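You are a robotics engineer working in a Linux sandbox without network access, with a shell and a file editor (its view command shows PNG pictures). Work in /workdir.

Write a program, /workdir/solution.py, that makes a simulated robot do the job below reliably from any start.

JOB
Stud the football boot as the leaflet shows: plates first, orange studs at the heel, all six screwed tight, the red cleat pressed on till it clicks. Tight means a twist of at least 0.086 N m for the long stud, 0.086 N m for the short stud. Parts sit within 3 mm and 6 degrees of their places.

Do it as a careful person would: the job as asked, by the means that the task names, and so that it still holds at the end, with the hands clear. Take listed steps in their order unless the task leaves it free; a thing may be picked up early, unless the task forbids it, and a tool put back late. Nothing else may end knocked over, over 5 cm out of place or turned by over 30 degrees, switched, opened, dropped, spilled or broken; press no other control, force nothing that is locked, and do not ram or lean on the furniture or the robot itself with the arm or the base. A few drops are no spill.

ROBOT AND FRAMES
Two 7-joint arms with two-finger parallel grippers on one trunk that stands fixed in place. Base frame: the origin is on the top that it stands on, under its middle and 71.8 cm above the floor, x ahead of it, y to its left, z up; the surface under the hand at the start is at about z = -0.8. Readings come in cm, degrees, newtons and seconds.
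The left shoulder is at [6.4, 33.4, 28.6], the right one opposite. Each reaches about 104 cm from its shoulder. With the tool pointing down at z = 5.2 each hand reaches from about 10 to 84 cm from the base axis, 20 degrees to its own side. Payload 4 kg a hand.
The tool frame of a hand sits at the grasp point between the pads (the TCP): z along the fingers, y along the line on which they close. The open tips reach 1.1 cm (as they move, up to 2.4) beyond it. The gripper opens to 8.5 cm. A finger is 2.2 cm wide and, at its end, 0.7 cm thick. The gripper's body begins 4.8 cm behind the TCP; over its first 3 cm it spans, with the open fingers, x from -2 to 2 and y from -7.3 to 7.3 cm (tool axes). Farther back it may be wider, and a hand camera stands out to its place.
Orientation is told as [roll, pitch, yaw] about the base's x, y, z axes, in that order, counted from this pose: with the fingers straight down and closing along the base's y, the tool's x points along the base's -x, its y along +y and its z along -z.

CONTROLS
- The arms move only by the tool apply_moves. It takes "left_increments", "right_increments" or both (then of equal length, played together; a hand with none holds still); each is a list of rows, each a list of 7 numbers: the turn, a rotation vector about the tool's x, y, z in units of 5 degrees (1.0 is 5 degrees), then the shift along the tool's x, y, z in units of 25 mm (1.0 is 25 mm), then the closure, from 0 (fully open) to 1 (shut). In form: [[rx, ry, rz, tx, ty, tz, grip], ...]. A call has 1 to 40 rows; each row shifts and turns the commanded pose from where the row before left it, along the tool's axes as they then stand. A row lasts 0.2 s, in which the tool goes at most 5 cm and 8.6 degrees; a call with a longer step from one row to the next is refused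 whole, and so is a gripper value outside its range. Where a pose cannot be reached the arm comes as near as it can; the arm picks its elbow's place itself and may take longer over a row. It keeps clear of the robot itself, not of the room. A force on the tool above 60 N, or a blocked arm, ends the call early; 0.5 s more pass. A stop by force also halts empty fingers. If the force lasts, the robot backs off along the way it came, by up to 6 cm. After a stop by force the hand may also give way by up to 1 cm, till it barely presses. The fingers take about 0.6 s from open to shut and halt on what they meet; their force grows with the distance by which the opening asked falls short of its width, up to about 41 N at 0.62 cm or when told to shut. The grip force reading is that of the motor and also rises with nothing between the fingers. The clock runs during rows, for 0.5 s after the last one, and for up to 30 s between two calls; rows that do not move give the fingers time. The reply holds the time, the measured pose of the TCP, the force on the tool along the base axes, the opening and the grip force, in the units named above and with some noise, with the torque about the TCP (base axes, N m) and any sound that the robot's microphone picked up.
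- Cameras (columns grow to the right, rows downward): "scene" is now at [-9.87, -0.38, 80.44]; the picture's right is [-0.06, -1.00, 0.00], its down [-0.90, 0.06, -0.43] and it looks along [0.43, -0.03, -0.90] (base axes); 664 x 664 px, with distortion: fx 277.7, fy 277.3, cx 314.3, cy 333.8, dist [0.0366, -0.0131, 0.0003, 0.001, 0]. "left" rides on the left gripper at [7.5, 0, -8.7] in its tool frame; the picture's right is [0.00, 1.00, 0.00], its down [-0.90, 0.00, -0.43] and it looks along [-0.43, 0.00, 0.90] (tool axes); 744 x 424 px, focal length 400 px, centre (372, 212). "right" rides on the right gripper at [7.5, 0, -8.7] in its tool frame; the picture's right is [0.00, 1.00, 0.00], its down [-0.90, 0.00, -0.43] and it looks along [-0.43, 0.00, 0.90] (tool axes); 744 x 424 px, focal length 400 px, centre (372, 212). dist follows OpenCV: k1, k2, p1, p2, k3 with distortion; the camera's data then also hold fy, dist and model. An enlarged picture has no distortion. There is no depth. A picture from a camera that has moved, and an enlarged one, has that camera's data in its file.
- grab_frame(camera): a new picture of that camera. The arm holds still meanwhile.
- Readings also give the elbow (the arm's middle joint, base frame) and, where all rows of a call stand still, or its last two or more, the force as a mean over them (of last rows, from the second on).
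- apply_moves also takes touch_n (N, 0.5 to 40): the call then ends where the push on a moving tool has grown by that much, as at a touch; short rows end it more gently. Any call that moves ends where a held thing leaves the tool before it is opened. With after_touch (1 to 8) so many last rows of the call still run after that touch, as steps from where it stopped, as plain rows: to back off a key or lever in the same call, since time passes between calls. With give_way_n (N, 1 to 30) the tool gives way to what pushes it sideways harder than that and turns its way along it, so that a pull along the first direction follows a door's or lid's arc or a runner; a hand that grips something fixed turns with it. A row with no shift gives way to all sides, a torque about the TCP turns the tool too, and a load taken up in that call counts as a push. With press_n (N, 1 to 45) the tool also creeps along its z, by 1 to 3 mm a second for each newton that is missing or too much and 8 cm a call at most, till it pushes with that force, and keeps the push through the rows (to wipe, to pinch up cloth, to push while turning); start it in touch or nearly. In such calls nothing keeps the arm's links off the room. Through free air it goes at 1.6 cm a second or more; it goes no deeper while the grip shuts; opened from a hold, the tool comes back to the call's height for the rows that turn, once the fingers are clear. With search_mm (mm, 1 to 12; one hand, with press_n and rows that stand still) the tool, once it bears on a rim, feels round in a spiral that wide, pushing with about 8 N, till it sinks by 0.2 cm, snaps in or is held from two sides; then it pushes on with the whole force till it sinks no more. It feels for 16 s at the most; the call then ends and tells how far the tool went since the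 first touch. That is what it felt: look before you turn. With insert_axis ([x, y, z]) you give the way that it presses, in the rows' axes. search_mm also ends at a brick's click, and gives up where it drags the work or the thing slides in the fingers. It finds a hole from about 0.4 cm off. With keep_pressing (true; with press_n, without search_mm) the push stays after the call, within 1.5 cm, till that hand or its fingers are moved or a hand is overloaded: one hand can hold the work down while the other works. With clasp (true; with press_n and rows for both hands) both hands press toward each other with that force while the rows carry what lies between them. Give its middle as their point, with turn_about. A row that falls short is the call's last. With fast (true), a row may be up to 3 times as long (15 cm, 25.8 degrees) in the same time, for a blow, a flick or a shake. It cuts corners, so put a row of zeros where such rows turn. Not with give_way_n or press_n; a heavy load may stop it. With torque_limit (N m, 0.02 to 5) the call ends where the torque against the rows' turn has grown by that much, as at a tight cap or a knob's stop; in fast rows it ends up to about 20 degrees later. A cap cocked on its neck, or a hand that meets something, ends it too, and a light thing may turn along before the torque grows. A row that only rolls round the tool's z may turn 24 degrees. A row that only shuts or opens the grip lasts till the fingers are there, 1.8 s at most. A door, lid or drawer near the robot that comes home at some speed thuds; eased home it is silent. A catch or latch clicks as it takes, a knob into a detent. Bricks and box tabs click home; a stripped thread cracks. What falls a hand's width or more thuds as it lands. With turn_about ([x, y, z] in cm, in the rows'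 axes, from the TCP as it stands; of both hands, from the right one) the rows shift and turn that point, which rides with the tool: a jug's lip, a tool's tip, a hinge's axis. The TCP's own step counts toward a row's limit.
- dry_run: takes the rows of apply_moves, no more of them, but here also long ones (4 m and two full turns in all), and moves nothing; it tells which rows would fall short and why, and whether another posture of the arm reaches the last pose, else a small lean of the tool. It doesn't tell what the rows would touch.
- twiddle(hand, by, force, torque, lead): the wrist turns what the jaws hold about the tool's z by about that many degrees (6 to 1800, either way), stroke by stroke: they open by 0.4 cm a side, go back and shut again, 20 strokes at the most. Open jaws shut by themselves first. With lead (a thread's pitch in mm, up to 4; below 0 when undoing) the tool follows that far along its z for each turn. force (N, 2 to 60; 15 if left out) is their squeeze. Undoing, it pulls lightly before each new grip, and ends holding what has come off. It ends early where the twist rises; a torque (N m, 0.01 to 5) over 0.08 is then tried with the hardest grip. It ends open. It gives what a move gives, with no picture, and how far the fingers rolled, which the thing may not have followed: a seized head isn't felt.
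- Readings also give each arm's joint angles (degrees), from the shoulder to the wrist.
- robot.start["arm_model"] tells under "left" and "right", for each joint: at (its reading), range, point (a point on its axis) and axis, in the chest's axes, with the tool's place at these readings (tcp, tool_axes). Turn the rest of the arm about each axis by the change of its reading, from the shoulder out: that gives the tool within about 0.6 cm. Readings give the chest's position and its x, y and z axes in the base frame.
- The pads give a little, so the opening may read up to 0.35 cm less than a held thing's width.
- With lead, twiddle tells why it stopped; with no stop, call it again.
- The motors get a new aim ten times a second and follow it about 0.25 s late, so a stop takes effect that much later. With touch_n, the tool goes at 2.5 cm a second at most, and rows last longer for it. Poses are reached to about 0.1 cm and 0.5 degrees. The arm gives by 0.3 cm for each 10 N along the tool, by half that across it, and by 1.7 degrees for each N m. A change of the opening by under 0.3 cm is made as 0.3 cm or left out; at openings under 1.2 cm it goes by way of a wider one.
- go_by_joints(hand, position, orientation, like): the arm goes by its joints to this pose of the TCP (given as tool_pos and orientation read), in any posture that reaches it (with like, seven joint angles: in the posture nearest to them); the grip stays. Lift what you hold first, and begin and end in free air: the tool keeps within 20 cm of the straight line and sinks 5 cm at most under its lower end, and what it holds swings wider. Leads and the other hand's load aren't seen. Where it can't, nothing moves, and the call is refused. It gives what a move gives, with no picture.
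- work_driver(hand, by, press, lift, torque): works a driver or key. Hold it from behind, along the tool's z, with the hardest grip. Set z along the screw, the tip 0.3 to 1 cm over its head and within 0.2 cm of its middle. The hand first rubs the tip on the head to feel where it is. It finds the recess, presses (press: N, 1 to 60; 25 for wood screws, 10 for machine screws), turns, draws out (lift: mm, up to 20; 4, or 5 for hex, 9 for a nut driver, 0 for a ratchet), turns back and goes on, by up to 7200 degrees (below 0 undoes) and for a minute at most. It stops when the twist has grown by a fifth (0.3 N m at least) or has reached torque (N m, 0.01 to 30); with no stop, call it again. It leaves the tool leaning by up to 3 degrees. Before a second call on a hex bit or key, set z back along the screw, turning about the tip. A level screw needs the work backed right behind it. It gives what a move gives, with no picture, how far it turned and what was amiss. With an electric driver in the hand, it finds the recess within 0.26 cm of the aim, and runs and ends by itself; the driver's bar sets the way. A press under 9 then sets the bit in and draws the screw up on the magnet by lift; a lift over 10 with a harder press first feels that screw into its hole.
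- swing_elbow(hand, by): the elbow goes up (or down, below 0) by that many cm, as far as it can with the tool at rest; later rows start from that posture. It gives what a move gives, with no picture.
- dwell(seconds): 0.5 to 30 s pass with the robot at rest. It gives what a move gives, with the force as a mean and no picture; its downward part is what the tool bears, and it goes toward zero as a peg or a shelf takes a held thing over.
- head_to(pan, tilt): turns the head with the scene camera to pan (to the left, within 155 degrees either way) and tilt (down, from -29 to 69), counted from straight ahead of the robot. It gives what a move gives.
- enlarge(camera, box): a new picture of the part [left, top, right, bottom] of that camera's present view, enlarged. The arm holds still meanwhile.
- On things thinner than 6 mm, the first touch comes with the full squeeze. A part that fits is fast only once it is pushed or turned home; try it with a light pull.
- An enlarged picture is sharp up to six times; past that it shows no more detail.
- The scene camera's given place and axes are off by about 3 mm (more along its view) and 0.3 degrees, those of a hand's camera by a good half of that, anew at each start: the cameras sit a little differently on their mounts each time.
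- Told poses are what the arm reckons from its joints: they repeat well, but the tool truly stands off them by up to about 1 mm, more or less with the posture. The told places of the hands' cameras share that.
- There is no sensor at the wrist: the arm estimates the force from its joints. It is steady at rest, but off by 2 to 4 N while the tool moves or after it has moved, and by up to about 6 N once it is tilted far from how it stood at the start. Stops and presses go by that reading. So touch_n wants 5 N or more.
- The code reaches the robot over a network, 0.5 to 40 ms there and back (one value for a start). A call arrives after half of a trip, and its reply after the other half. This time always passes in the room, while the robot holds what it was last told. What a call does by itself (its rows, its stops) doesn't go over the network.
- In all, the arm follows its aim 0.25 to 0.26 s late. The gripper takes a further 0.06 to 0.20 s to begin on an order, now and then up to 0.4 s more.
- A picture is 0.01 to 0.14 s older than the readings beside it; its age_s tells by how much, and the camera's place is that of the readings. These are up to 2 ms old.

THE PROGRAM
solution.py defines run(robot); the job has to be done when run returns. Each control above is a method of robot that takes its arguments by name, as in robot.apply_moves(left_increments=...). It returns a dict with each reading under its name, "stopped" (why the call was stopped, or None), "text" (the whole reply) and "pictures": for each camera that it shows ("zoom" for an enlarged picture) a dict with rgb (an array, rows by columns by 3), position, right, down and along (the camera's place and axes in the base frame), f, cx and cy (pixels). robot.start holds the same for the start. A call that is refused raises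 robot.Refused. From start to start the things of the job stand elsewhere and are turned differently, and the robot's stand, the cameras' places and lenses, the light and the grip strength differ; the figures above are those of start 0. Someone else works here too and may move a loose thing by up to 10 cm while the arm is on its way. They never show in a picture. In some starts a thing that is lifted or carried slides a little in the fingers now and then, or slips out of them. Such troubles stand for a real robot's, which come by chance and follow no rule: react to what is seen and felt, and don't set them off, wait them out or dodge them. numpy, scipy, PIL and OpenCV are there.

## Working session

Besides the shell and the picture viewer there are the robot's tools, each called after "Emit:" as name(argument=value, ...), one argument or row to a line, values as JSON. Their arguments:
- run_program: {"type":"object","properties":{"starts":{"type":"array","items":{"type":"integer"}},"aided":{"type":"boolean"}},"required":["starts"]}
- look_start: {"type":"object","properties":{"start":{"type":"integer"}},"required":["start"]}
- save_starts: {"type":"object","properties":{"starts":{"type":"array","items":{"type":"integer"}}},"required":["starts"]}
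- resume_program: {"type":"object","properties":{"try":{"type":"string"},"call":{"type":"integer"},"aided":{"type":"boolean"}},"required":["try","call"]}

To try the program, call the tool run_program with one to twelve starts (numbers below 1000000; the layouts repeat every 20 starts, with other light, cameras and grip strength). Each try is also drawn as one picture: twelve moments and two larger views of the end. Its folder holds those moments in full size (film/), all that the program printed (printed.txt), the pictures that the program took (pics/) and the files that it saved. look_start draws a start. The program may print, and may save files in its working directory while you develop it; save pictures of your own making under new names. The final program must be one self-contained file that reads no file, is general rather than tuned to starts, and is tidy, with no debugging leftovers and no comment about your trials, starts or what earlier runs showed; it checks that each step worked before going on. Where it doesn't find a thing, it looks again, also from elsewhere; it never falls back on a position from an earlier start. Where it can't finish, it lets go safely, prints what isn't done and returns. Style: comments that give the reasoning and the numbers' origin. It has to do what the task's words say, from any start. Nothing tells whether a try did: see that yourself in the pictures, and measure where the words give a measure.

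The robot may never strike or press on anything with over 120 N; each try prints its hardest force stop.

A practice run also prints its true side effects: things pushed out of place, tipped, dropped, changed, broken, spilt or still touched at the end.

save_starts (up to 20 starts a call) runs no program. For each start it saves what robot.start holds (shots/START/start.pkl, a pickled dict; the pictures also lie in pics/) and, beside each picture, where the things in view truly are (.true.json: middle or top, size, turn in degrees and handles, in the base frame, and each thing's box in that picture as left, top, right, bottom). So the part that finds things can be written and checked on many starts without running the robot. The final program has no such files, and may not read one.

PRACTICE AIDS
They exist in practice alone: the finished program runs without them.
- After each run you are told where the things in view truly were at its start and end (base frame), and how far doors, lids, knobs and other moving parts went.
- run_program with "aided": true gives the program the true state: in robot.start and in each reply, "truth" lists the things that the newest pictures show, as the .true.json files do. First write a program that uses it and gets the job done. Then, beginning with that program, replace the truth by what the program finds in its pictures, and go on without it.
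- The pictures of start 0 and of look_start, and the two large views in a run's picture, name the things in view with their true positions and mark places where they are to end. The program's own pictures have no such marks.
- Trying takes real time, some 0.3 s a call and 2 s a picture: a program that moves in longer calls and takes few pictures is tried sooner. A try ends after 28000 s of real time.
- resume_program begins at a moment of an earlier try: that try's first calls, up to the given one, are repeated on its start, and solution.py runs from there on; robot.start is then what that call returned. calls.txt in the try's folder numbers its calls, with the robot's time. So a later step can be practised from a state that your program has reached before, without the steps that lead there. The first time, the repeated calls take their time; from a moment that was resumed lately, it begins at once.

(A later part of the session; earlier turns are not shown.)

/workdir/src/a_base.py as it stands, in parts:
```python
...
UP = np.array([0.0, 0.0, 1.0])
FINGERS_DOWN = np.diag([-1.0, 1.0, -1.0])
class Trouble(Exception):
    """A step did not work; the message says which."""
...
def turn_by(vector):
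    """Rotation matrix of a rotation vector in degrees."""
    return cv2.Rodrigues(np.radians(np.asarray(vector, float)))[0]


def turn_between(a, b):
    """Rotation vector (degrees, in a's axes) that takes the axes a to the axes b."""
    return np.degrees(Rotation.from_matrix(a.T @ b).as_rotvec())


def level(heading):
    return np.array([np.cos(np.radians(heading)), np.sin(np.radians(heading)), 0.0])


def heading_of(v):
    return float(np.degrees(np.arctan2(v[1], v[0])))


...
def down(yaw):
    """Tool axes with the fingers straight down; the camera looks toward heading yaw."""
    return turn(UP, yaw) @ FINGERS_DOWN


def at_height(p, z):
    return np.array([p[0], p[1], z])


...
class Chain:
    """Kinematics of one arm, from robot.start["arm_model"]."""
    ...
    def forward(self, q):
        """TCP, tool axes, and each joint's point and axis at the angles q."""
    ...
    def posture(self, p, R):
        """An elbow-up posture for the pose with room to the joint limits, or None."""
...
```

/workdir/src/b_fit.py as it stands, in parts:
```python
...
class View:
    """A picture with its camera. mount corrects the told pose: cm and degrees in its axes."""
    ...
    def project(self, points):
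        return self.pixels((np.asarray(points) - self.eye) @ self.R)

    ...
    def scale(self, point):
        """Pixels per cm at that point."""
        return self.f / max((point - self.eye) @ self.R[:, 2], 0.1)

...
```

View /workdir/pics/a.png

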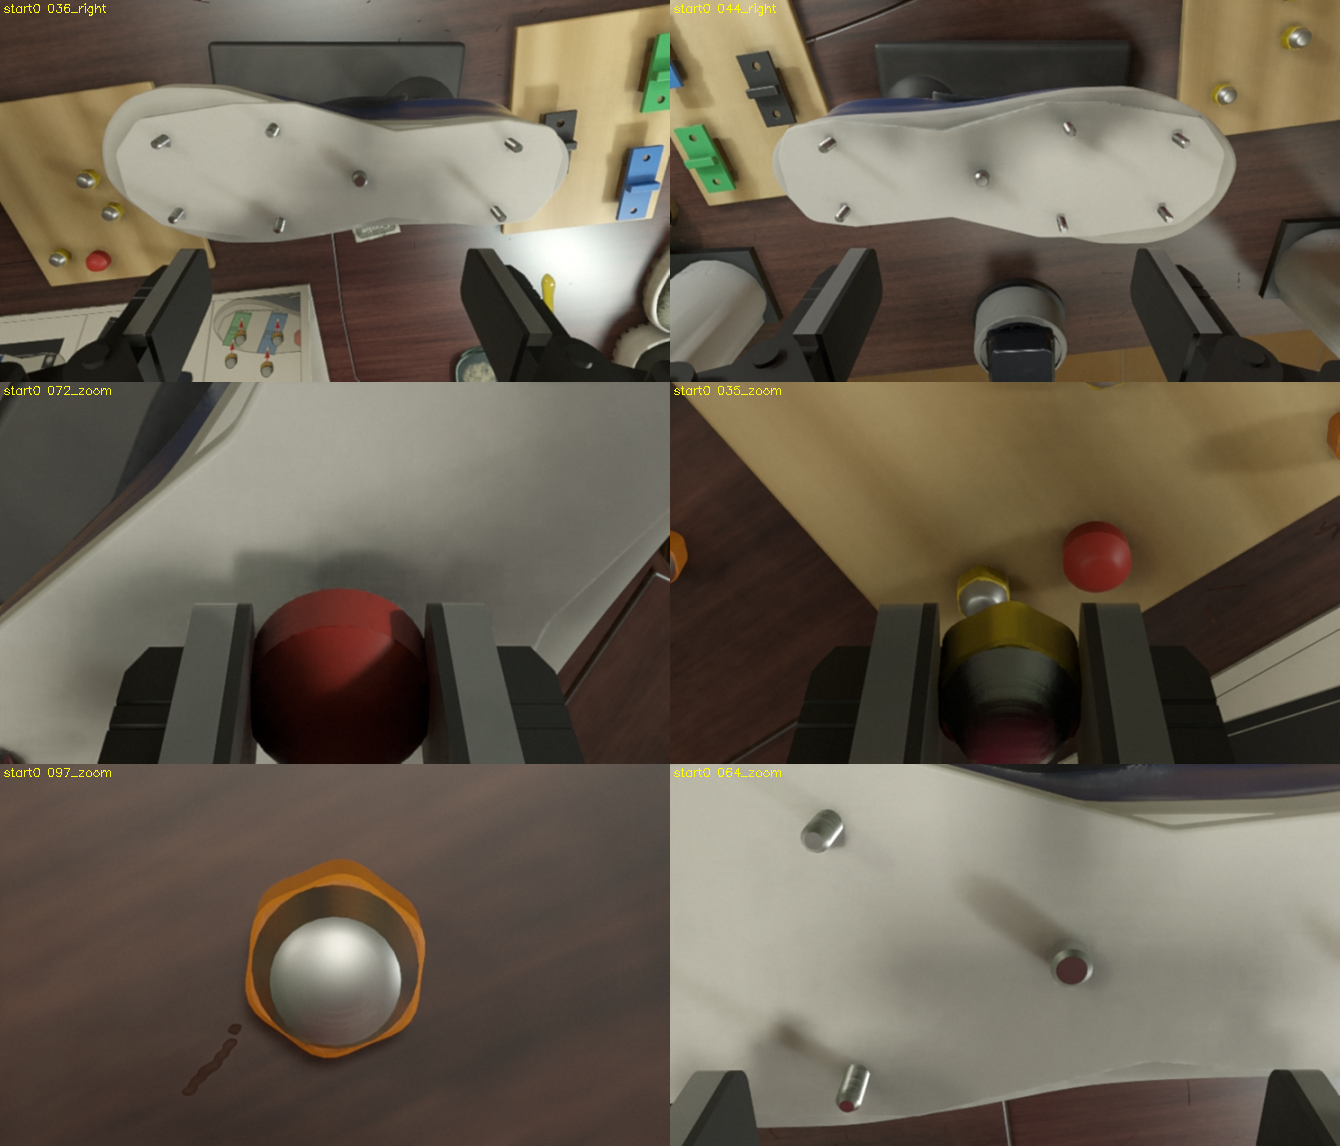

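```bash
cd /workdir && grep -oh "'stopped[^']*'" runs/0*/printed.txt | sed 's/row [0-9]*/row N/' | sort | uniq -c; grep -h "stopped" runs/006_start0/printed.txt | cut -c1-200; grep -oh "[^']*out of reach[^']*" runs/0*/printed.txt | sort | uniq -c; python - <<'EOF'
import pickle,glob,numpy as np
for k in range(20):
    s=pickle.load(open(f'shots/{k}/start.pkl','rb'))
    print(k,s['left_tool_pos'],s['left_orientation'],np.round(s['left_joint angles']).astype(int),s['right_tool_pos'],np.round(s['right_joint angles']).astype(int),s.get('head pan, tilt'))
EOF
cat src/x_run2.py | head -30
```

```text
      2 'stopped in row N (right hand): the force on the tool passed its limit at 60 N (the readings are from after the stop); the commanded pose is now the measured one'
      2 'stopped in row N (right hand): the held thing left the tool; the commanded pose is now the measured one'
      5 'stopped in row N (right hand): the torque grew by the amount asked; the commanded pose is now the measured one'
     11 'stopped'
      1 'stopped: the grip shut on nothing'
      6 'stopped: the jaws are shut, and hold nothing'
move [26.12 -8.43 16.82] 66.0 right [26.12, -8.47, 17.61] [0.1, 0.0, -93.0] F [0.9, 1.6, 0.4] T [-0.3, 0.29, 0.01] gap 1.81 40.8 q [44.7, 11.9, -6.8, 120.7, 2.0, 47.4, 34.3] stopped in row 8 (right ha
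move [24.66  1.58 16.55] 198.1 right [24.65, 1.62, 17.34] [0.0, 0.0, -60.0] F [0.1, -0.5, 0.4] T [-0.03, 0.06, -0.11] gap 2.16 41.1 q [49.3, 21.8, -16.2, 107.6, 7.5, 51.7, 50.9] stopped in row 8 (righ
move [24.73  1.77 17.29] 204.0 right [24.73, 1.97, 16.35] [0.2, 0.1, -60.1] F [2.1, 1.9, 0.0] T [-0.2, 0.36, 0.1] gap 2.11 40.6 q [49.6, 22.9, -16.1, 108.1, 8.2, 49.9, 50.2] stopped in row 7 (right ha
move [24.73  1.97 16.35] 205.3 right [24.74, 2.08, 16.48] [0.5, 0.1, -60.0] F [-0.3, -0.2, 2.1] T [-0.21, 0.18, 0.16] gap 2.11 41.0 q [49.7, 22.8, -16.2, 108.1, 8.4, 49.9, 49.9] stopped in row 3 (righ
      1 right hand out of reach, approached as far as the arm can
      1 right hand out of reach, approached as far as the arm can: row 7 (row 7: the arm would meet the robot
0 [45.95, -1.15, 41.13] [-0.1, -0.1, 0.0] [ 42  32   3  44  -2 104 140] [45.88, -42.09, 38.42] [  28   17   58   79  -15   92 -152] [-3.5, 64.4]
1 [53.87, 6.77, 35.3] [0.0, 0.1, 0.1] [ 19  35 -23  51  13  96 144] [45.31, -43.02, 35.86] [  35   22   74   84  -21   89 -142] [-5.5, 64.1]
2 [36.27, 10.04, 41.62] [0.0, 0.1, 0.0] [ 36   9  -2  76   0  94 143] [45.06, -30.41, 34.14] [-47  33 -87  86  33  91 142] [3.1, 61.9]
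3 [53.76, 7.6, 35.46] [0.0, 0.0, -0.1] [ 18  34 -22  52  12  95 145] [46.84, -41.76, 34.28] [  33   22   67   85  -20   86 -146] [4.7, 64.9]
4 [45.46, 7.07, 40.91] [0.0, 0.0, 0.1] [ 26  23 -12  59   5  98 143] [44.25, -31.49, 31.58] [-50  34 -87  92  34  87 142] [-9.9, 52.9]
5 [36.44, 9.5, 33.79] [-0.1, -0.1, 0.1] [ 21  11 -20  89   4  80 138] [36.32, -28.26, 36.88] [114 -30  68  98  28  94 133] [-2.3, 62.8]
6 [45.98, 0.26, 37.05] [0.0, 0.0, 0.0] [ 34  29 -10  56   5  95 138] [44.8, -43.77, 36.09] [  31   19   67   84  -17   88 -145] [-3.6, 58.3]
7 [36.9, 7.41, 33.02] [0.0, 0.0, 0.1] [ 29  13 -13  87   3  80 137] [34.3, -30.66, 36.48] [106 -32  62 101  28  95 134] [-11.7, 68.8]
8 [43.76, 14.16, 31.93] [0.0, 0.0, 0.0] [  1  19 -36  85  11  80 143] [37.12, -27.04, 38.51] [121 -33  68  93  31  99 128] [-3.3, 68.8]
9 [54.22, 4.07, 34.12] [0.0, 0.0, 0.0] [ 25  37 -15  49   9  95 144] [41.75, -46.82, 33.29] [  27   15   62   92  -13   81 -143] [5.3, 61.3]
10 [45.94, -1.42, 37.42] [0.0, 0.0, -0.1] [ 40  31  -1  53   0  96 139] [39.83, -49.22, 34.17] [  14   11   49   92   -8   82 -144] [-13.3, 64.8]
11 [43.92, 13.76, 33.17] [0.0, 0.0, 0.0] [ -6  22 -49  82  17  83 137] [40.44, -21.98, 37.73] [-38  21 -80  85  21  91 139] [-2.2, 61.5]
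12 [45.98, -0.02, 40.26] [0.0, 0.0, -0.1] [ 35  30  -9  48   5 102 138] [34.37, -30.53, 38.12] [107 -31  61  98  27  97 134] [-2.5, 60.3]
13 [37.08, -5.87, 32.53] [0.0, 0.1, 0.0] [ 54  26   5  69  -2  85 130] [38.33, -49.71, 41.86] [   2    7   35   80   -4   94 -148] [-0.8, 68.8]
14 [36.47, 9.23, 36.53] [0.0, 0.1, 0.1] [ 24  11 -17  84   3  86 139] [32.05, -19.84, 41.74] [ 32  -3   5  89   0  94 153] [3.3, 61.0]
15 [43.97, 13.51, 34.9] [0.0, 0.0, 0.0] [  1  20 -38  79  12  85 142] [47.73, -25.99, 32.41] [-33  30 -70  83  28  86 144] [-1.1, 63.6]
16 [45.91, 2.2, 39.83] [0.0, 0.1, 0.0] [ 35  28  -6  54   3  99 141] [43.41, -32.72, 31.35] [-53  35 -90  93  35  88 141] [-3.8, 55.3]
17 [53.88, -7.81, 28.57] [-0.1, -0.1, 0.0] [ 39  49  -6  36   4  96 138] [46.36, -53.95, 30.9] [  -2   22   38   82  -14   80 -139] [-15.8, 58.1]
18 [43.58, 14.64, 33.37] [0.0, 0.0, 0.0] [  3  18 -32  83   9  82 145] [47.1, -27.18, 35.25] [-37  31 -77  80  30  92 143] [-6.9, 54.2]
19 [36.2, 10.24, 39.06] [0.0, 0.0, -0.1] [ 17  10 -25  81   4  90 139] [45.34, -29.91, 36.61] [-45  34 -88  82  34  96 141] [10.2, 68.8]
def run(robot):
  try:
    L,Rh=Hand(robot,'left'),Hand(robot,'right')
    def tr(r,name,near):
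        print('   TRUE',[(t['centre'],t['yaw'],t['tilt'],t['foot_top_z']) for t in r['truth'] if t['name']==name and np.linalg.norm(np.array(t['centre'])[:2]-near[:2])<3])
    def exact(h,p,R=None):
        p=np.array(p,float);h.move(p,R)
        for _ in range(2):
            if np.linalg.norm(h.p-p)>0.025: h.move(h.aim_p+p-h.p)
    Z=[248,170,496,311]
    L.travel([28,48,38],down(70)); L=Rh; L.travel([25,15,30],down(-85)); L.move([22.2,27.3,20]); L.move([22.2,27.3,8]); L.move(closure=.7,rest=3); exact(L,[22.2,27.3,1.65+2.4]); L.move(closure=1,rest=5)
    L.move([22.2,27.3,24]); L.move([24.06,-8.36,24],down(-93)); exact(L,[24.06,-8.36,18.8]); tr(snap(L,'p',Z),'green stud plate',L.p)
    L.move(L.aim_p-1.8*UP,step=.2,touch_n=6); tr(snap(L,'p',Z),'green stud plate',L.p)
    if L.p[2]>17.6: L.move(rest=6,press_n=8,search_mm=3); tr(snap(L,'p',Z),'green stud plate',L.p)
    L.move(closure=.84,rest=4); L.move(L.aim_p+6*UP); tr(snap(L,'p',[186,50,558,262]),'green stud plate',L.p)
    Rh.travel([29.45,-23.47,25],down(-31)); Rh.move([29.45,-23.47,6],closure=.62); exact(Rh,[29.45,-23.47,2.6]); Rh.move(closure=1,rest=5)
    Rh.move(Rh.aim_p+20*UP); tr(snap(Rh,'s',Z),'short stud',Rh.p)
    Rh.move([26.157,-8.468,22],down(-93)); exact(Rh,[26.157,-8.468,18.5]); tr(snap(Rh,'s',Z),'short stud',Rh.p)
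    Rh.move(Rh.aim_p-1.6*UP,step=.15,touch_n=6); tr(snap(Rh,'s',Z),'short stud',Rh.p)
    for k in range(4):
        r=Rh.take(robot.twiddle(hand='right',by=240,force=15,torque=0.15,lead=1.0)); Rh.show('twiddle'); tr(snap(Rh,'s',Z),'short stud',Rh.p)
    Rh.aim_p,Rh.aim_R=Rh.p,Rh.R
    Rh.move(Rh.aim_p+6*UP); tr(snap(Rh,'s',[186,50,558,262]),'short stud',Rh.p)
    Rh.travel([38.9,-25.66,24],down(-60)); Rh.move([38.9,-25.66,6],closure=.6); exact(Rh,[38.9,-25.66,2.55]); Rh.move(closure=1,rest=5)
    Rh.move(Rh.aim_p+20*UP); Rh.move([24.578,1.634,22]); exact(Rh,[24.578,1.634,18]); tr(snap(Rh,'s',Z),'centre cleat',Rh.p)
    Rh.move(Rh.aim_p-1.4*UP,step=.15,touch_n=6); tr(snap(Rh,'s',Z),'centre cleat',Rh.p)
    for f in (12,20,28,36):
        Rh.move(rest=6,press_n=f); tr(Rh.reply,'centre cleat',Rh.p)
    Rh.move(closure=.6,rest=4);Rh.move(Rh.aim_p+6*UP); tr(snap(Rh,'s',[186,50,558,262]),'centre cleat',Rh.p)
  finally: dump(robot)
```

```bash
cd /workdir && grep -h "stopped in row 8" runs/006_start0/printed.txt | cut -c150-500
cat > src/c_hand.py <<'EOF'


# ---------------------------------------------------------------- a hand

WIDE_OPEN = 8.5
TIP = 2.37      # the finger tips reach this far beyond the TCP at openings under 2.5 cm
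CRUISE = 33.0   # at this TCP height the tips clear the leaflet, the tallest thing at 26.5 cm


class Hand:
    """An arm with its gripper and camera.

    p and R are the measured pose; aim_p and aim_R the commanded one, from which rows go on.
    """

    def __init__(self, robot, name):
        self.robot, self.name = robot, name
        self.chain = Chain(robot.start["arm_model"][name], np.array(robot.start["chest position"]))
        self.mount = np.zeros(6)
        self.heard = []
        self.read(robot.start)
        self.aim_p, self.aim_R, self.opening = self.p, self.R, WIDE_OPEN

    def read(self, reply):
        def reading(key):
            return np.array(reply[f"{self.name}_{key}"], float)

        self.p, self.q = reading("tool_pos"), reading("joint angles")
        self.R = Rotation.from_euler("xyz", reading("orientation"), True).as_matrix() @ FINGERS_DOWN
        self.gap, self.squeeze = float(reading("finger_gap")), float(reading("gripper_force"))
        self.force, self.torque = reading("force"), reading("wrist_torque")
        self.text = reply["text"]
        self.reply = reply  #DEV
        self.heard.append(self.text)
        return reply["stopped"]

    def bearing(self, p):
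        """Heading from the arm's foot to p."""
        return heading_of(p - self.chain.points[0])

    def play(self, poses, **options):
        """Go through (place, axes, opening) poses, one to a row. Tells why it stopped, if it did."""
        for first in range(0, len(poses), 40):
            rows = []
            for p, R, opening in poses[first:first + 40]:
                rows.append(np.r_[turn_between(self.aim_R, R) / 5,
                                  self.aim_R.T @ (p - self.aim_p) / 2.5,
                                  np.clip(1 - opening / WIDE_OPEN, 0, 1)].tolist())
                self.aim_p, self.aim_R, self.opening = p, R, opening
            stopped = self.read(self.robot.apply_moves(**{self.name + "_increments": rows}, **options))
            if stopped:
                self.aim_p, self.aim_R = self.p, self.R
                return stopped
        return None

    def line(self, p, R, step=4.0):
        """Poses along a straight line. 8 degrees a row stay under the limit of 8.6."""
        whole = turn_between(self.aim_R, R)
        count = int(max(np.linalg.norm(p - self.aim_p) / step, np.linalg.norm(whole) / 8)) + 1
        return [(self.aim_p + (p - self.aim_p) * s, self.aim_R @ turn_by(whole * s), self.opening)
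                for s in np.arange(1, count + 1) / count]

    def move(self, p, R=None, step=4.0, **options):
        poses = self.line(p, self.aim_R if R is None else R, step)
        return self.play(poses + poses[-1:], **options)

    def rise(self, by):
        """Go straight up; a part that drops out of the fingers stops the call but not the rise."""
        goal = self.aim_p + by * UP
        if self.move(goal):
            self.move(goal)

    def settle(self, p, R):
        """Go to a pose and take out the millimetre that the joints' friction leaves."""
        self.move(p, R, step=2.0)
        for _ in range(4):
            miss = p - self.p
            if not 0.035 < np.linalg.norm(miss) < 0.5:
                break
            self.move(self.aim_p + 0.8 * miss)

    def set_jaws(self, opening):
        self.play([(self.aim_p, self.aim_R, opening)] * 2)

    def feel(self, depth, force=7.0, step=0.15):
        """Go down by up to depth cm; True if something stops the tool on the way.

        The force reading jumps by some newtons when the joints turn round, so a stop
        counts as a touch only when a second push gets no farther.
        """
        goal, R, before = self.aim_p - depth * UP, self.aim_R, np.inf
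        for _ in range(6):
            if not self.move(goal, R, step, touch_n=force):
                return False
            if "commanded pose is now the measured one" not in self.text:
                self.aim_p, self.aim_R = at_height(goal, self.p[2]), R
            if before - self.p[2] < 0.04:
                break
            before, step = self.p[2], min(step, 0.1)
        return True

    def by_joints(self, p, R, like):
        angles = Rotation.from_matrix(R @ FINGERS_DOWN).as_euler("xyz", True)
        stopped = self.read(self.robot.go_by_joints(
            hand=self.name, position=p.tolist(), orientation=angles.tolist(), like=like.tolist()))
        self.aim_p, self.aim_R = (self.p, self.R) if stopped else (p, R)

    def glide(self, p, R):
        """Go along a straight line through free air, turning the way round that the wrist allows."""
        goal = self.chain.posture(p, R)
        if goal is None:
            raise Trouble(f"the {self.name} hand cannot reach {np.round(p, 1)}")
        for _ in range(2):
            start, q = self.aim_p, self.q
            if np.abs(goal - q)[[2, 4]].max() > 50:
                self.by_joints(p, R, goal)
            else:
                # The tool's axes follow an even run of the joints, trimmed to fit both ends.
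                ends = [turn_between(self.chain.forward(a)[1], b) for a, b in ((q, self.aim_R), (goal, R))]

                def axes(s):
                    trim = turn_by((1 - s) * ends[0] + s * ends[1])
                    return self.chain.forward(q + s * (goal - q))[1] @ trim

                rate = max(np.linalg.norm(turn_between(axes(s), axes(s + 0.1))) * 10
                           for s in np.arange(10) / 10)
                count = int(max(np.linalg.norm(p - start) / 4, rate / 7.5)) + 1
                self.play([(start + (p - start) * s, axes(s), self.opening)
                           for s in np.r_[np.arange(1, count + 1) / count, 1]])
            if np.linalg.norm(self.p - p) < 1 and np.linalg.norm(turn_between(self.R, R)) < 3:
                return
        raise Trouble(f"the {self.name} hand did not get to {np.round(p, 1)}")

    def travel(self, p, R):
        """Up to where nothing is in the way, and across to above p."""
        if self.aim_p[2] < CRUISE - 0.5:
            self.rise(CRUISE - self.aim_p[2])
        self.glide(at_height(p, max(p[2], CRUISE)), R)

    def park(self):
        """Wait at the arm's own side, clear of the other arm and of the head camera's view."""
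        side = np.sign(self.chain.points[0][1])
        place = np.array([30, 48 * side, 38])
        if np.linalg.norm(self.aim_p - place) > 1:
            self.travel(place, down(75 * side))

    def look(self, at=None, across=None):
        """A picture from the hand's camera, enlarged to show `across` cm around the point `at`."""
        if at is None:
            return View(self.robot.grab_frame(camera=self.name)["pictures"][self.name], self.mount)
        # The camera's place, axes, focal length and picture size are those of the robot's data.
        x, y, z = self.R.T @ (at - self.p) - [7.5, 0, -8.7]
        depth = 0.903 * z - 0.43 * x
        middle = 400 * np.array([y, -0.903 * x - 0.43 * z]) / depth + [372, 212]
        half = np.array([372, 212]) * np.clip(400 * across / depth / 424, 1 / 6, 0.95)
        middle = np.clip(middle, half, [744, 424] - half)
        window = np.round(np.r_[middle - half, middle + half]).astype(int).tolist()
        return View(self.robot.enlarge(camera=self.name, box=window)["pictures"]["zoom"], self.mount)
EOF
cat > src/x_log.py <<'EOF'


import pickle, time
LOG=[]; TAG=['']
class Spy:
    """Records pictures with poses for offline work."""
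    def __init__(s,robot): s._r=robot; s.start=robot.start; s.Refused=robot.Refused; s.last=robot.start; s.truth=robot.start.get('truth'); s.n=0
    def __getattr__(s,name):
        f=getattr(s._r,name)
        def g(**kw):
            r=f(**kw); s.n+=1
            if r.get('truth'): s.truth=r['truth']
            if name in('grab_frame','enlarge'):
                pic=dict(list(r['pictures'].values())[0]); pic['rgb']=cv2.imencode('.png',np.asarray(pic['rgb']))[1]
                LOG.append(dict(tag=TAG[0],n=s.n,cam=kw['camera'],pic=pic,truth=r.get('truth'),read={k:v for k,v in s.last.items() if k.startswith(('left','right','clock'))}))
            else: s.last=r
            return r
        return g
def dump(robot):
    st={k:v for k,v in robot.start.items() if k!='pictures'}
    pickle.dump(dict(start=st,log=LOG),open('log.pkl','wb'))
EOF
cat > src/x_collect.py <<'EOF'
def run(robot):
  robot=Spy(robot); T0=time.time()
  try:
    L,Rh=Hand(robot,'left'),Hand(robot,'right'); truth=robot.start['truth']
    L.park(); Rh.park(); print('parked',robot.last['clock'],L.q,Rh.q)
    sc=View(robot.start['pictures']['scene'])
    def zoom(at,across):
        m=sc.project(np.array(at,float));h=across/2*sc.scale(np.array(at,float))
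        robot.enlarge(camera='scene',box=np.round(np.r_[m-h,m+h]).astype(int).tolist())
    TAG[0]='scene'; zoom([32,0,0],110); zoom([25,2,15],45); zoom([32,-22,0],52); zoom([30,27,0],52)
    b=[t for t in truth if t['name']=='football boot'][0]; c=np.array(b['centre'])
    def aimed(at,yaw,z): return at_height(at-level(yaw)*(z-at[2]-7)*.477,z)
    TAG[0]='boot'
    top=at_height(c,15.2)
    Rh.travel(aimed(top,180,33),down(180)); Rh.look()
    for yaw in(180,-90,0):
        Rh.glide(aimed(top,yaw,25),down(yaw)); Rh.look(); Rh.look(top+[0,-3,0],9)
    for H,names in((Rh,('long stud','short stud','centre cleat')),(L,('black stud plate','green stud plate','blue stud plate'))):
        if H is Rh:
            TAG[0]='survey'
            for at,yaw in(([30,-30,0],180+30),([42,-15,0],90),([40,5,0],180)):
                H.travel(aimed(np.array(at,float),yaw,33),down(yaw)); H.look()
        n=0
        for t in truth:
            if t['name'] in names:
                if t['name']=='short stud' and t['tilt']<10:
                    n+=1
                    if n>1: continue
                TAG[0]=t['name']; at=np.array(t['centre'])
                for yaw in ((60,140) if H is Rh else (-90,180)):
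                    if H is Rh: yaw=max(yaw,H.bearing(aimed(at,yaw,33))+35)
                    else: yaw=H.bearing(at)-(70 if yaw==-90 else 160)
                    H.travel(aimed(at,yaw,33),down(yaw)); H.look(at,7 if H is Rh else 11)
        H.park()
    print(robot.last['clock'],time.time()-T0,time.strftime('%X'))
  finally: dump(robot)
EOF
cat src/a_base.py src/b_fit.py src/c_hand.py src/x_log.py src/x_collect.py > solution.py; python -c "import ast;ast.parse(open('solution.py').read())"
```

```text
 120.7, 2.0, 47.4, 34.3] stopped in row 8 (right hand): the force on the tool changed by as much as was asked; the commanded pose now lies on the row's line, as far along as the tool got ["stopped in row 8 (right hand): the force on the tool changed by as much as was asked; the commanded pose now lies on the row's line, as far along as the tool got"
6.2, 107.6, 7.5, 51.7, 50.9] stopped in row 8 (right hand): the force on the tool changed by as much as was asked; the commanded pose now lies on the row's line, as far along as the tool got ["stopped in row 8 (right hand): the force on the tool changed by as much as was asked; the commanded pose now lies on the row's line, as far along as the tool 
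```

Emit:
run_program(
  starts=[1,5,14,18,19,11],
  aided=true,
)

```text
start 1: the program crashed; ended at 22 s after 9 calls; force stops 0; side effects: none; picture: runs/013_start1/film.png
truly, at the start (base frame, cm): football boot middle [23.5, 3.2, 7.6], turned -85.0 degrees; black stud plate middle [26.3, 21.7, 2.0], turned -88.0 degrees; blue stud plate middle [31.1, 29.9, 2.0], turned -88.0 degrees; green stud plate middle [21.1, 29.5, 2.0], turned -88.0 degrees; long stud middle [27.6, -34.8, 0.5], turned -16.0 degrees; long stud middle [34.1, -14.6, 1.3], turned -85.0 degrees; short stud middle [23.0, -18.9, 1.0], turned -18.0 degrees; short stud middle [38.5, -31.6, 0.3], turned 170.0 degrees; short stud middle [25.4, -13.6, 1.0], turned 153.0 degrees; short stud middle [28.6, -21.1, 1.0], turned -85.0 degrees; centre cleat middle [33.5, -23.3, 1.1], turned -170.0 degrees; football boot leaflet middle [51.6, -24.3, 12.7], turned -87.0 degrees; right insole middle [58.7, 20.3, 0.1], turned 11.0 degrees; left insole middle [58.1, 21.1, -0.3], turned 13.0 degrees; insole ball middle [67.5, 22.2, 0.1], turned to -0.0 degrees (shut -50.0, open 65.0); insole ball middle [67.0, 23.0, -0.3], turned to -0.0 degrees (shut -50.0, open 65.0)
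truly, at the end (base frame, cm): football boot middle [23.5, 3.2, 7.6], turned -85.0 degrees; black stud plate middle [26.3, 21.7, 2.0], turned -88.0 degrees; blue stud plate middle [31.1, 29.9, 2.0], turned -88.0 degrees; green stud plate middle [21.1, 29.5, 2.0], turned -88.0 degrees; long stud middle [27.6, -34.8, 0.5], turned -16.0 degrees; long stud middle [34.1, -14.6, 1.3], turned -85.0 degrees; short stud middle [23.0, -18.9, 1.0], turned -18.0 degrees; short stud middle [25.4, -13.6, 1.0], turned 153.0 degrees; short stud middle [28.6, -21.1, 1.0], turned -85.0 degrees; centre cleat middle [33.5, -23.3, 1.1], turned -170.0 degrees; lamp head middle [62.1, 48.9, 33.8], turned to 0.1 degrees (shut 0.0, open 30.0); sticker middle [34.0, 7.0, -0.5], turned -76.0 degrees; right trainer middle [35.8, 44.1, 4.3], turned -24.0 degrees; lamp switch middle [67.0, 51.5, 41.2], turned to 60.0 degrees (shut 0.0, open 60.0); nail brush middle [33.3, 60.6, 1.2], turned -85.0 degrees; sponge middle [25.6, 59.7, 1.1]
truly, parts that move: insole ball turns from -50 (shut) to 65 (open) degrees: -0 at the start, -0 to -0 on the way, -0 at the end; insole ball turns from -50 (shut) to 65 (open) degrees: -0 at the start, -0 to -0 on the way, -0 at the end; lamp head turns from 0 (shut) to 30 (open) degrees: 0.1 at the start, 0.1 to 0.1 on the way, 0.1 at the end; lamp switch turns from 0 (shut) to 60 (open) degrees: 60 at the start, 60 to 60 on the way, 60 at the end
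parked 18.1 [-23.6  -4.7   8.   97.4   0.5  87.  136.4] [-3.160e+01 -4.100e+00  8.000e-01  9.700e+01 -1.000e-01  8.730e+01
  1.376e+02]
Traceback (most recent call last):
  File "solution.py", line 512, in run
    Rh.glide(aimed(top,yaw,25),down(yaw)); Rh.look(); Rh.look(top+[0,-3,0],9)
    ~~~~~~~~^^^^^^^^^^^^^^^^^^^^^^^^^^^^^
  File "solution.py", line 432, in glide
    self.by_joints(p, R, goal)
    ~~~~~~~~~~~~~~^^^^^^^^^^^^
  File "solution.py", line 420, in by_joints
    stopped = self.read(self.robot.go_by_joints(
                        ~~~~~~~~~~~~~~~~~~~~~~~^
  File "solution.py", line 485, in g
    r=f(**kw); s.n+=1
Refused: it found no way there; nothing moved

start 5: the program ran to its end; ended at 94 s after 54 calls; force stops 0; side effects: none; picture: runs/013_start5/film.png
truly, at the start (base frame, cm): football boot middle [29.6, 4.4, 7.7], turned -100.0 degrees; black stud plate middle [33.7, 23.1, 2.1], turned -94.0 degrees; blue stud plate middle [39.3, 30.7, 2.1], turned -94.0 degrees; green stud plate middle [29.3, 31.5, 2.1], turned -94.0 degrees; long stud middle [28.2, -27.8, 1.4], turned 171.0 degrees; long stud middle [42.7, -19.4, 0.4], turned -93.0 degrees; short stud middle [22.7, -23.9, 1.1], turned -79.0 degrees; short stud middle [37.7, -28.8, 1.1], turned 119.0 degrees; short stud middle [24.9, -14.3, 1.1], turned -94.0 degrees; short stud middle [31.6, -26.1, 1.1], turned 93.0 degrees; centre cleat middle [40.1, -23.7, 1.2], turned -36.0 degrees; football boot leaflet middle [53.2, -21.9, 12.8], turned -94.0 degrees; sticker middle [40.2, 6.1, -0.4], turned -85.0 degrees; boot stud board middle [30.4, -20.8, 0.0], turned -94.0 degrees; stud plate board middle [34.0, 27.1, 0.6], turned -94.0 degrees; yellow toothbrush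 middle [57.9, 26.4, 0.3], turned 1.0 degrees
truly, at the end (base frame, cm): football boot middle [29.6, 4.4, 7.7], turned -100.0 degrees; black stud plate middle [33.7, 23.1, 2.1], turned -94.0 degrees; blue stud plate middle [39.3, 30.7, 2.1], turned -94.0 degrees; green stud plate middle [29.3, 31.5, 2.1], turned -94.0 degrees; long stud middle [28.2, -27.8, 1.4], turned 171.0 degrees; long stud middle [42.7, -19.4, 0.4], turned -93.0 degrees; short stud middle [22.7, -23.9, 1.1], turned -79.0 degrees; short stud middle [37.7, -28.8, 1.1], turned 119.0 degrees; short stud middle [24.9, -14.3, 1.1], turned -94.0 degrees; short stud middle [31.6, -26.1, 1.1], turned 93.0 degrees; centre cleat middle [40.1, -23.7, 1.2], turned -36.0 degrees; black tin lid middle [24.8, 42.4, 1.3], turned -92.0 degrees; bar of soap middle [25.5, 59.1, 2.0], turned -92.0 degrees; black polish tin middle [24.8, 42.4, 0.5], turned -92.0 degrees; soap dish middle [25.5, 59.1, 0.8], turned -92.0 degrees; sponge middle [39.9, 59.3, 1.2]
truly, parts that move: lamp head turns from 0 (shut) to 30 (open) degrees: 0.1 at the start, 0.1 to 0.1 on the way, 0.1 at the end
parked 10.3 [-13.7  -4.9  16.6  97.5   1.6  87.2 135. ] [-31.3  -4.3   0.9  97.2   0.   86.9 137.3]
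94.1 105.85654473304749 22:42:43

start 14: the program ran to its end; ended at 96 s after 58 calls; force stops 0; side effects: none; picture: runs/013_start14/film.png
truly, at the start (base frame, cm): football boot middle [28.2, 5.2, 7.8], turned -91.0 degrees; black stud plate middle [33.2, 23.8, 2.3], turned -88.0 degrees; blue stud plate middle [37.8, 32.0, 2.3], turned -88.0 degrees; green stud plate middle [27.8, 31.6, 2.3], turned -88.0 degrees; long stud middle [31.5, -33.2, 0.7], turned 134.0 degrees; long stud middle [37.3, -10.4, 1.5], turned 12.0 degrees; short stud middle [30.2, -20.4, 1.3], turned 120.0 degrees; short stud middle [38.8, -29.9, 0.8], turned -19.0 degrees; short stud middle [27.1, -11.6, 1.3], turned 28.0 degrees; short stud middle [33.8, -15.6, 1.3], turned -121.0 degrees; centre cleat middle [40.6, -25.6, 1.3], turned -117.0 degrees; sticker middle [39.3, 8.0, -0.3], turned -79.0 degrees; football boot leaflet middle [54.9, -15.1, 13.0], turned -90.0 degrees; stud plate board middle [33.0, 27.8, 0.7], turned -88.0 degrees; boot stud board middle [32.4, -19.7, 0.1], turned -88.0 degrees
truly, at the end (base frame, cm): football boot middle [28.2, 5.2, 7.8], turned -91.0 degrees; black stud plate middle [33.2, 23.8, 2.3], turned -88.0 degrees; blue stud plate middle [37.8, 32.0, 2.3], turned -88.0 degrees; green stud plate middle [27.8, 31.6, 2.3], turned -88.0 degrees; long stud middle [31.5, -33.2, 0.7], turned 134.0 degrees; long stud middle [37.3, -10.4, 1.5], turned 12.0 degrees; short stud middle [30.2, -20.4, 1.3], turned 120.0 degrees; short stud middle [38.8, -29.9, 0.8], turned -19.0 degrees; short stud middle [27.1, -11.6, 1.3], turned 28.0 degrees; short stud middle [33.8, -15.6, 1.3], turned -121.0 degrees; centre cleat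 middle [40.6, -25.6, 1.3], turned -117.0 degrees; black tin lid middle [20.2, 45.6, 1.4], turned -123.0 degrees; right trainer middle [43.3, 45.0, 4.5], turned -27.0 degrees; bar of soap middle [21.9, 60.0, 2.1], turned -96.0 degrees; sponge middle [33.7, 60.9, 1.3]; lamp head middle [69.8, 48.2, 34.1], turned to 0.1 degrees (shut 0.0, open 30.0)
truly, parts that move: lamp head turns from 0 (shut) to 30 (open) degrees: 0.1 at the start, 0.1 to 0.1 on the way, 0.1 at the end
parked 5.8 [-10.7  -5.   19.4  97.6   1.7  87.2 135.1] [  4.6  -6.2  32.6  98.    3.5  87.2 132.7]
95.9 109.88915467262268 22:42:22

start 18: the program ran to its end; ended at 98 s after 54 calls; force stops 0; side effects: none; picture: runs/013_start18/film.png
truly, at the start (base frame, cm): football boot middle [26.3, 7.1, 7.6], turned -90.0 degrees; black stud plate middle [29.4, 25.6, 2.1], turned -92.0 degrees; blue stud plate middle [34.7, 33.4, 2.1], turned -92.0 degrees; green stud plate middle [24.7, 33.7, 2.1], turned -92.0 degrees; long stud middle [23.7, -27.5, 1.3], turned 2.0 degrees; long stud middle [34.2, -12.6, 1.3], turned -92.0 degrees; short stud middle [21.9, -21.7, 1.1], turned 174.0 degrees; short stud middle [37.3, -27.8, 1.1], turned -21.0 degrees; short stud middle [22.2, -12.2, 1.1], turned -92.0 degrees; short stud middle [27.9, -14.0, 1.1], turned 153.0 degrees; centre cleat middle [38.8, -19.2, 0.8], turned 169.0 degrees; football boot leaflet middle [50.8, -18.6, 12.8], turned -92.0 degrees; sticker middle [36.6, 8.8, -0.5], turned -82.0 degrees; right insole middle [62.7, 19.2, 0.1], turned 5.0 degrees; left insole middle [62.2, 20.1, -0.3], turned 6.0 degrees; stud plate board middle [29.6, 29.6, 0.5], turned -92.0 degrees
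truly, at the end (base frame, cm): football boot middle [26.3, 7.1, 7.6], turned -90.0 degrees; black stud plate middle [29.4, 25.6, 2.1], turned -92.0 degrees; blue stud plate middle [34.7, 33.4, 2.1], turned -92.0 degrees; green stud plate middle [24.7, 33.7, 2.1], turned -92.0 degrees; long stud middle [23.7, -27.5, 1.3], turned 2.0 degrees; long stud middle [34.2, -12.6, 1.3], turned -92.0 degrees; short stud middle [21.9, -21.7, 1.1], turned 174.0 degrees; short stud middle [37.3, -27.8, 1.1], turned -21.0 degrees; short stud middle [22.2, -12.2, 1.1], turned -92.0 degrees; short stud middle [27.9, -14.0, 1.1], turned 153.0 degrees; centre cleat middle [38.8, -19.2, 0.8], turned 169.0 degrees; black tin lid middle [22.8, 48.6, 1.2], turned -75.0 degrees; right trainer middle [42.7, 45.5, 4.3], turned -31.0 degrees; black polish tin middle [22.8, 48.6, 0.5], turned -75.0 degrees; sponge middle [34.1, 61.9, 1.1]; lamp head middle [69.4, 47.2, 33.9], turned to 0.1 degrees (shut 0.0, open 30.0)
truly, parts that move: lamp head turns from 0 (shut) to 30 (open) degrees: 0.1 at the start, 0.1 to 0.1 on the way, 0.1 at the end; lamp switch turns from 0 (shut) to 60 (open) degrees: 60 at the start, 60 to 60 on the way, 60 at the end
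parked 7.1 [-3.10e+01 -4.30e+00  1.00e+00  9.71e+01  1.00e-01  8.72e+01  1.37e+02] [-34.3  -4.3  -1.9  97.2  -0.2  87.  137.3]
97.7 113.72794461250305 22:42:25

start 19: the program ran to its end; ended at 103 s after 58 calls; force stops 0; side effects: none; picture: runs/013_start19/film.png
truly, at the start (base frame, cm): football boot middle [25.3, 5.9, 7.9], turned -88.0 degrees; black stud plate middle [29.1, 25.1, 2.4], turned -94.0 degrees; blue stud plate middle [34.6, 32.8, 2.4], turned -94.0 degrees; green stud plate middle [24.7, 33.4, 2.4], turned -94.0 degrees; long stud middle [21.2, -28.7, 0.7], turned 16.0 degrees; long stud middle [39.8, -10.5, 0.7], turned 99.0 degrees; short stud middle [22.8, -23.5, 1.4], turned 121.0 degrees; short stud middle [36.8, -30.0, 0.6], turned 66.0 degrees; short stud middle [26.6, -12.0, 1.4], turned -9.0 degrees; short stud middle [31.4, -22.1, 1.4], turned 51.0 degrees; centre cleat middle [41.0, -16.0, 0.8], turned -96.0 degrees; football boot leaflet middle [51.5, -17.5, 13.1], turned -90.0 degrees; sticker middle [36.4, 9.5, -0.1], turned -81.0 degrees; boot stud board middle [28.7, -18.0, 0.3], turned -90.0 degrees; stud plate board middle [29.4, 29.1, 0.9], turned -94.0 degrees
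truly, at the end (base frame, cm): football boot middle [25.3, 5.9, 7.9], turned -88.0 degrees; black stud plate middle [29.1, 25.1, 2.4], turned -94.0 degrees; blue stud plate middle [34.6, 32.8, 2.4], turned -94.0 degrees; green stud plate middle [24.7, 33.4, 2.4], turned -94.0 degrees; long stud middle [21.2, -28.7, 0.7], turned 16.0 degrees; long stud middle [39.8, -10.5, 0.7], turned 99.0 degrees; short stud middle [22.8, -23.5, 1.4], turned 121.0 degrees; short stud middle [36.8, -30.0, 0.6], turned 66.0 degrees; short stud middle [26.6, -12.0, 1.4], turned -9.0 degrees; short stud middle [31.4, -22.1, 1.4], turned 51.0 degrees; centre cleat middle [41.0, -16.0, 0.8], turned -96.0 degrees; right trainer middle [41.4, 46.4, 4.6], turned -29.0 degrees; lamp head middle [68.0, 48.9, 34.2], turned to 0.1 degrees (shut 0.0, open 30.0); bar of soap middle [21.2, 61.7, 2.3], turned -96.0 degrees; sponge middle [31.9, 62.5, 1.5]; nail brush middle [40.2, 63.0, 1.6], turned -90.0 degrees
truly, parts that move: lamp head turns from 0 (shut) to 30 (open) degrees: 0.1 at the start, 0.1 to 0.1 on the way, 0.1 at the end; lamp switch turns from 0 (shut) to 60 (open) degrees: 60 at the start, 60 to 60 on the way, 60 at the end
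parked 7.5 [-18.   -5.   12.9  97.6   1.2  87.  135.5] [-33.9  -4.3  -1.6  97.1   0.   87.1 137.2]
103.3 118.41056632995605 22:42:56

start 11: the program ran to its end; ended at 98 s after 54 calls; force stops 0; side effects: none; picture: runs/013_start11/film.png
truly, at the start (base frame, cm): football boot middle [26.0, 7.2, 8.0], turned -97.0 degrees; black stud plate middle [29.4, 26.5, 2.5], turned -91.0 degrees; blue stud plate middle [34.6, 34.4, 2.5], turned -91.0 degrees; green stud plate middle [24.6, 34.6, 2.5], turned -91.0 degrees; long stud middle [19.4, -30.8, 0.8], turned -74.0 degrees; long stud middle [39.9, -10.5, 0.8], turned -88.0 degrees; short stud middle [22.2, -17.3, 1.5], turned -91.0 degrees; short stud middle [36.5, -22.6, 1.5], turned -48.0 degrees; short stud middle [21.4, -13.8, 1.5], turned 16.0 degrees; short stud middle [28.4, -20.6, 1.5], turned 168.0 degrees; centre cleat middle [33.2, -16.3, 1.6], turned 87.0 degrees; football boot leaflet middle [51.3, -17.2, 13.2], turned -93.0 degrees; sticker middle [36.6, 9.8, 0.0], turned -82.0 degrees; yellow toothbrush middle [51.4, 30.1, 0.7], turned -6.0 degrees; right insole middle [62.7, 20.3, 0.6], turned 5.0 degrees; left insole middle [62.2, 21.3, 0.2], turned 7.0 degrees
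truly, at the end (base frame, cm): football boot middle [26.0, 7.2, 8.0], turned -97.0 degrees; black stud plate middle [29.4, 26.5, 2.5], turned -91.0 degrees; blue stud plate middle [34.6, 34.4, 2.5], turned -91.0 degrees; green stud plate middle [24.6, 34.6, 2.5], turned -91.0 degrees; long stud middle [19.4, -30.8, 0.8], turned -74.0 degrees; long stud middle [39.9, -10.5, 0.8], turned -88.0 degrees; short stud middle [22.2, -17.3, 1.5], turned -91.0 degrees; short stud middle [36.5, -22.6, 1.5], turned -48.0 degrees; short stud middle [21.4, -13.8, 1.5], turned 16.0 degrees; short stud middle [28.4, -20.6, 1.5], turned 168.0 degrees; centre cleat middle [33.2, -16.3, 1.6], turned 87.0 degrees; black tin lid middle [20.6, 45.9, 1.6], turned -66.0 degrees; right trainer middle [42.5, 46.6, 4.7], turned -30.0 degrees; black polish tin middle [20.6, 45.9, 0.9], turned -66.0 degrees; bar of soap middle [21.6, 61.3, 2.4], turned -91.0 degrees; lamp head middle [69.2, 48.4, 34.3], turned to 0.1 degrees (shut 0.0, open 30.0)
truly, parts that move: lamp head turns from 0 (shut) to 30 (open) degrees: 0.1 at the start, 0.1 to 0.1 on the way, 0.1 at the end; lamp switch turns from 0 (shut) to 60 (open) degrees: 60 at the start, 60 to 60 on the way, 60 at the end
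parked 7.3 [-47.4  -4.1 -13.4  96.8  -1.1  87.1 139. ] [-35.1  -4.1  -2.7  96.9   0.   87.3 137.4]
98.2 112.86412072181702 22:42:25
```

```bash
cd /workdir; ls runs
```

```text
002_start0
004_start0
005_start0
006_start0
007_start0
008_start0
009_start0
010_start0
011_start0
012_start0
013_start1
013_start11
013_start14
013_start18
013_start19
013_start5
```

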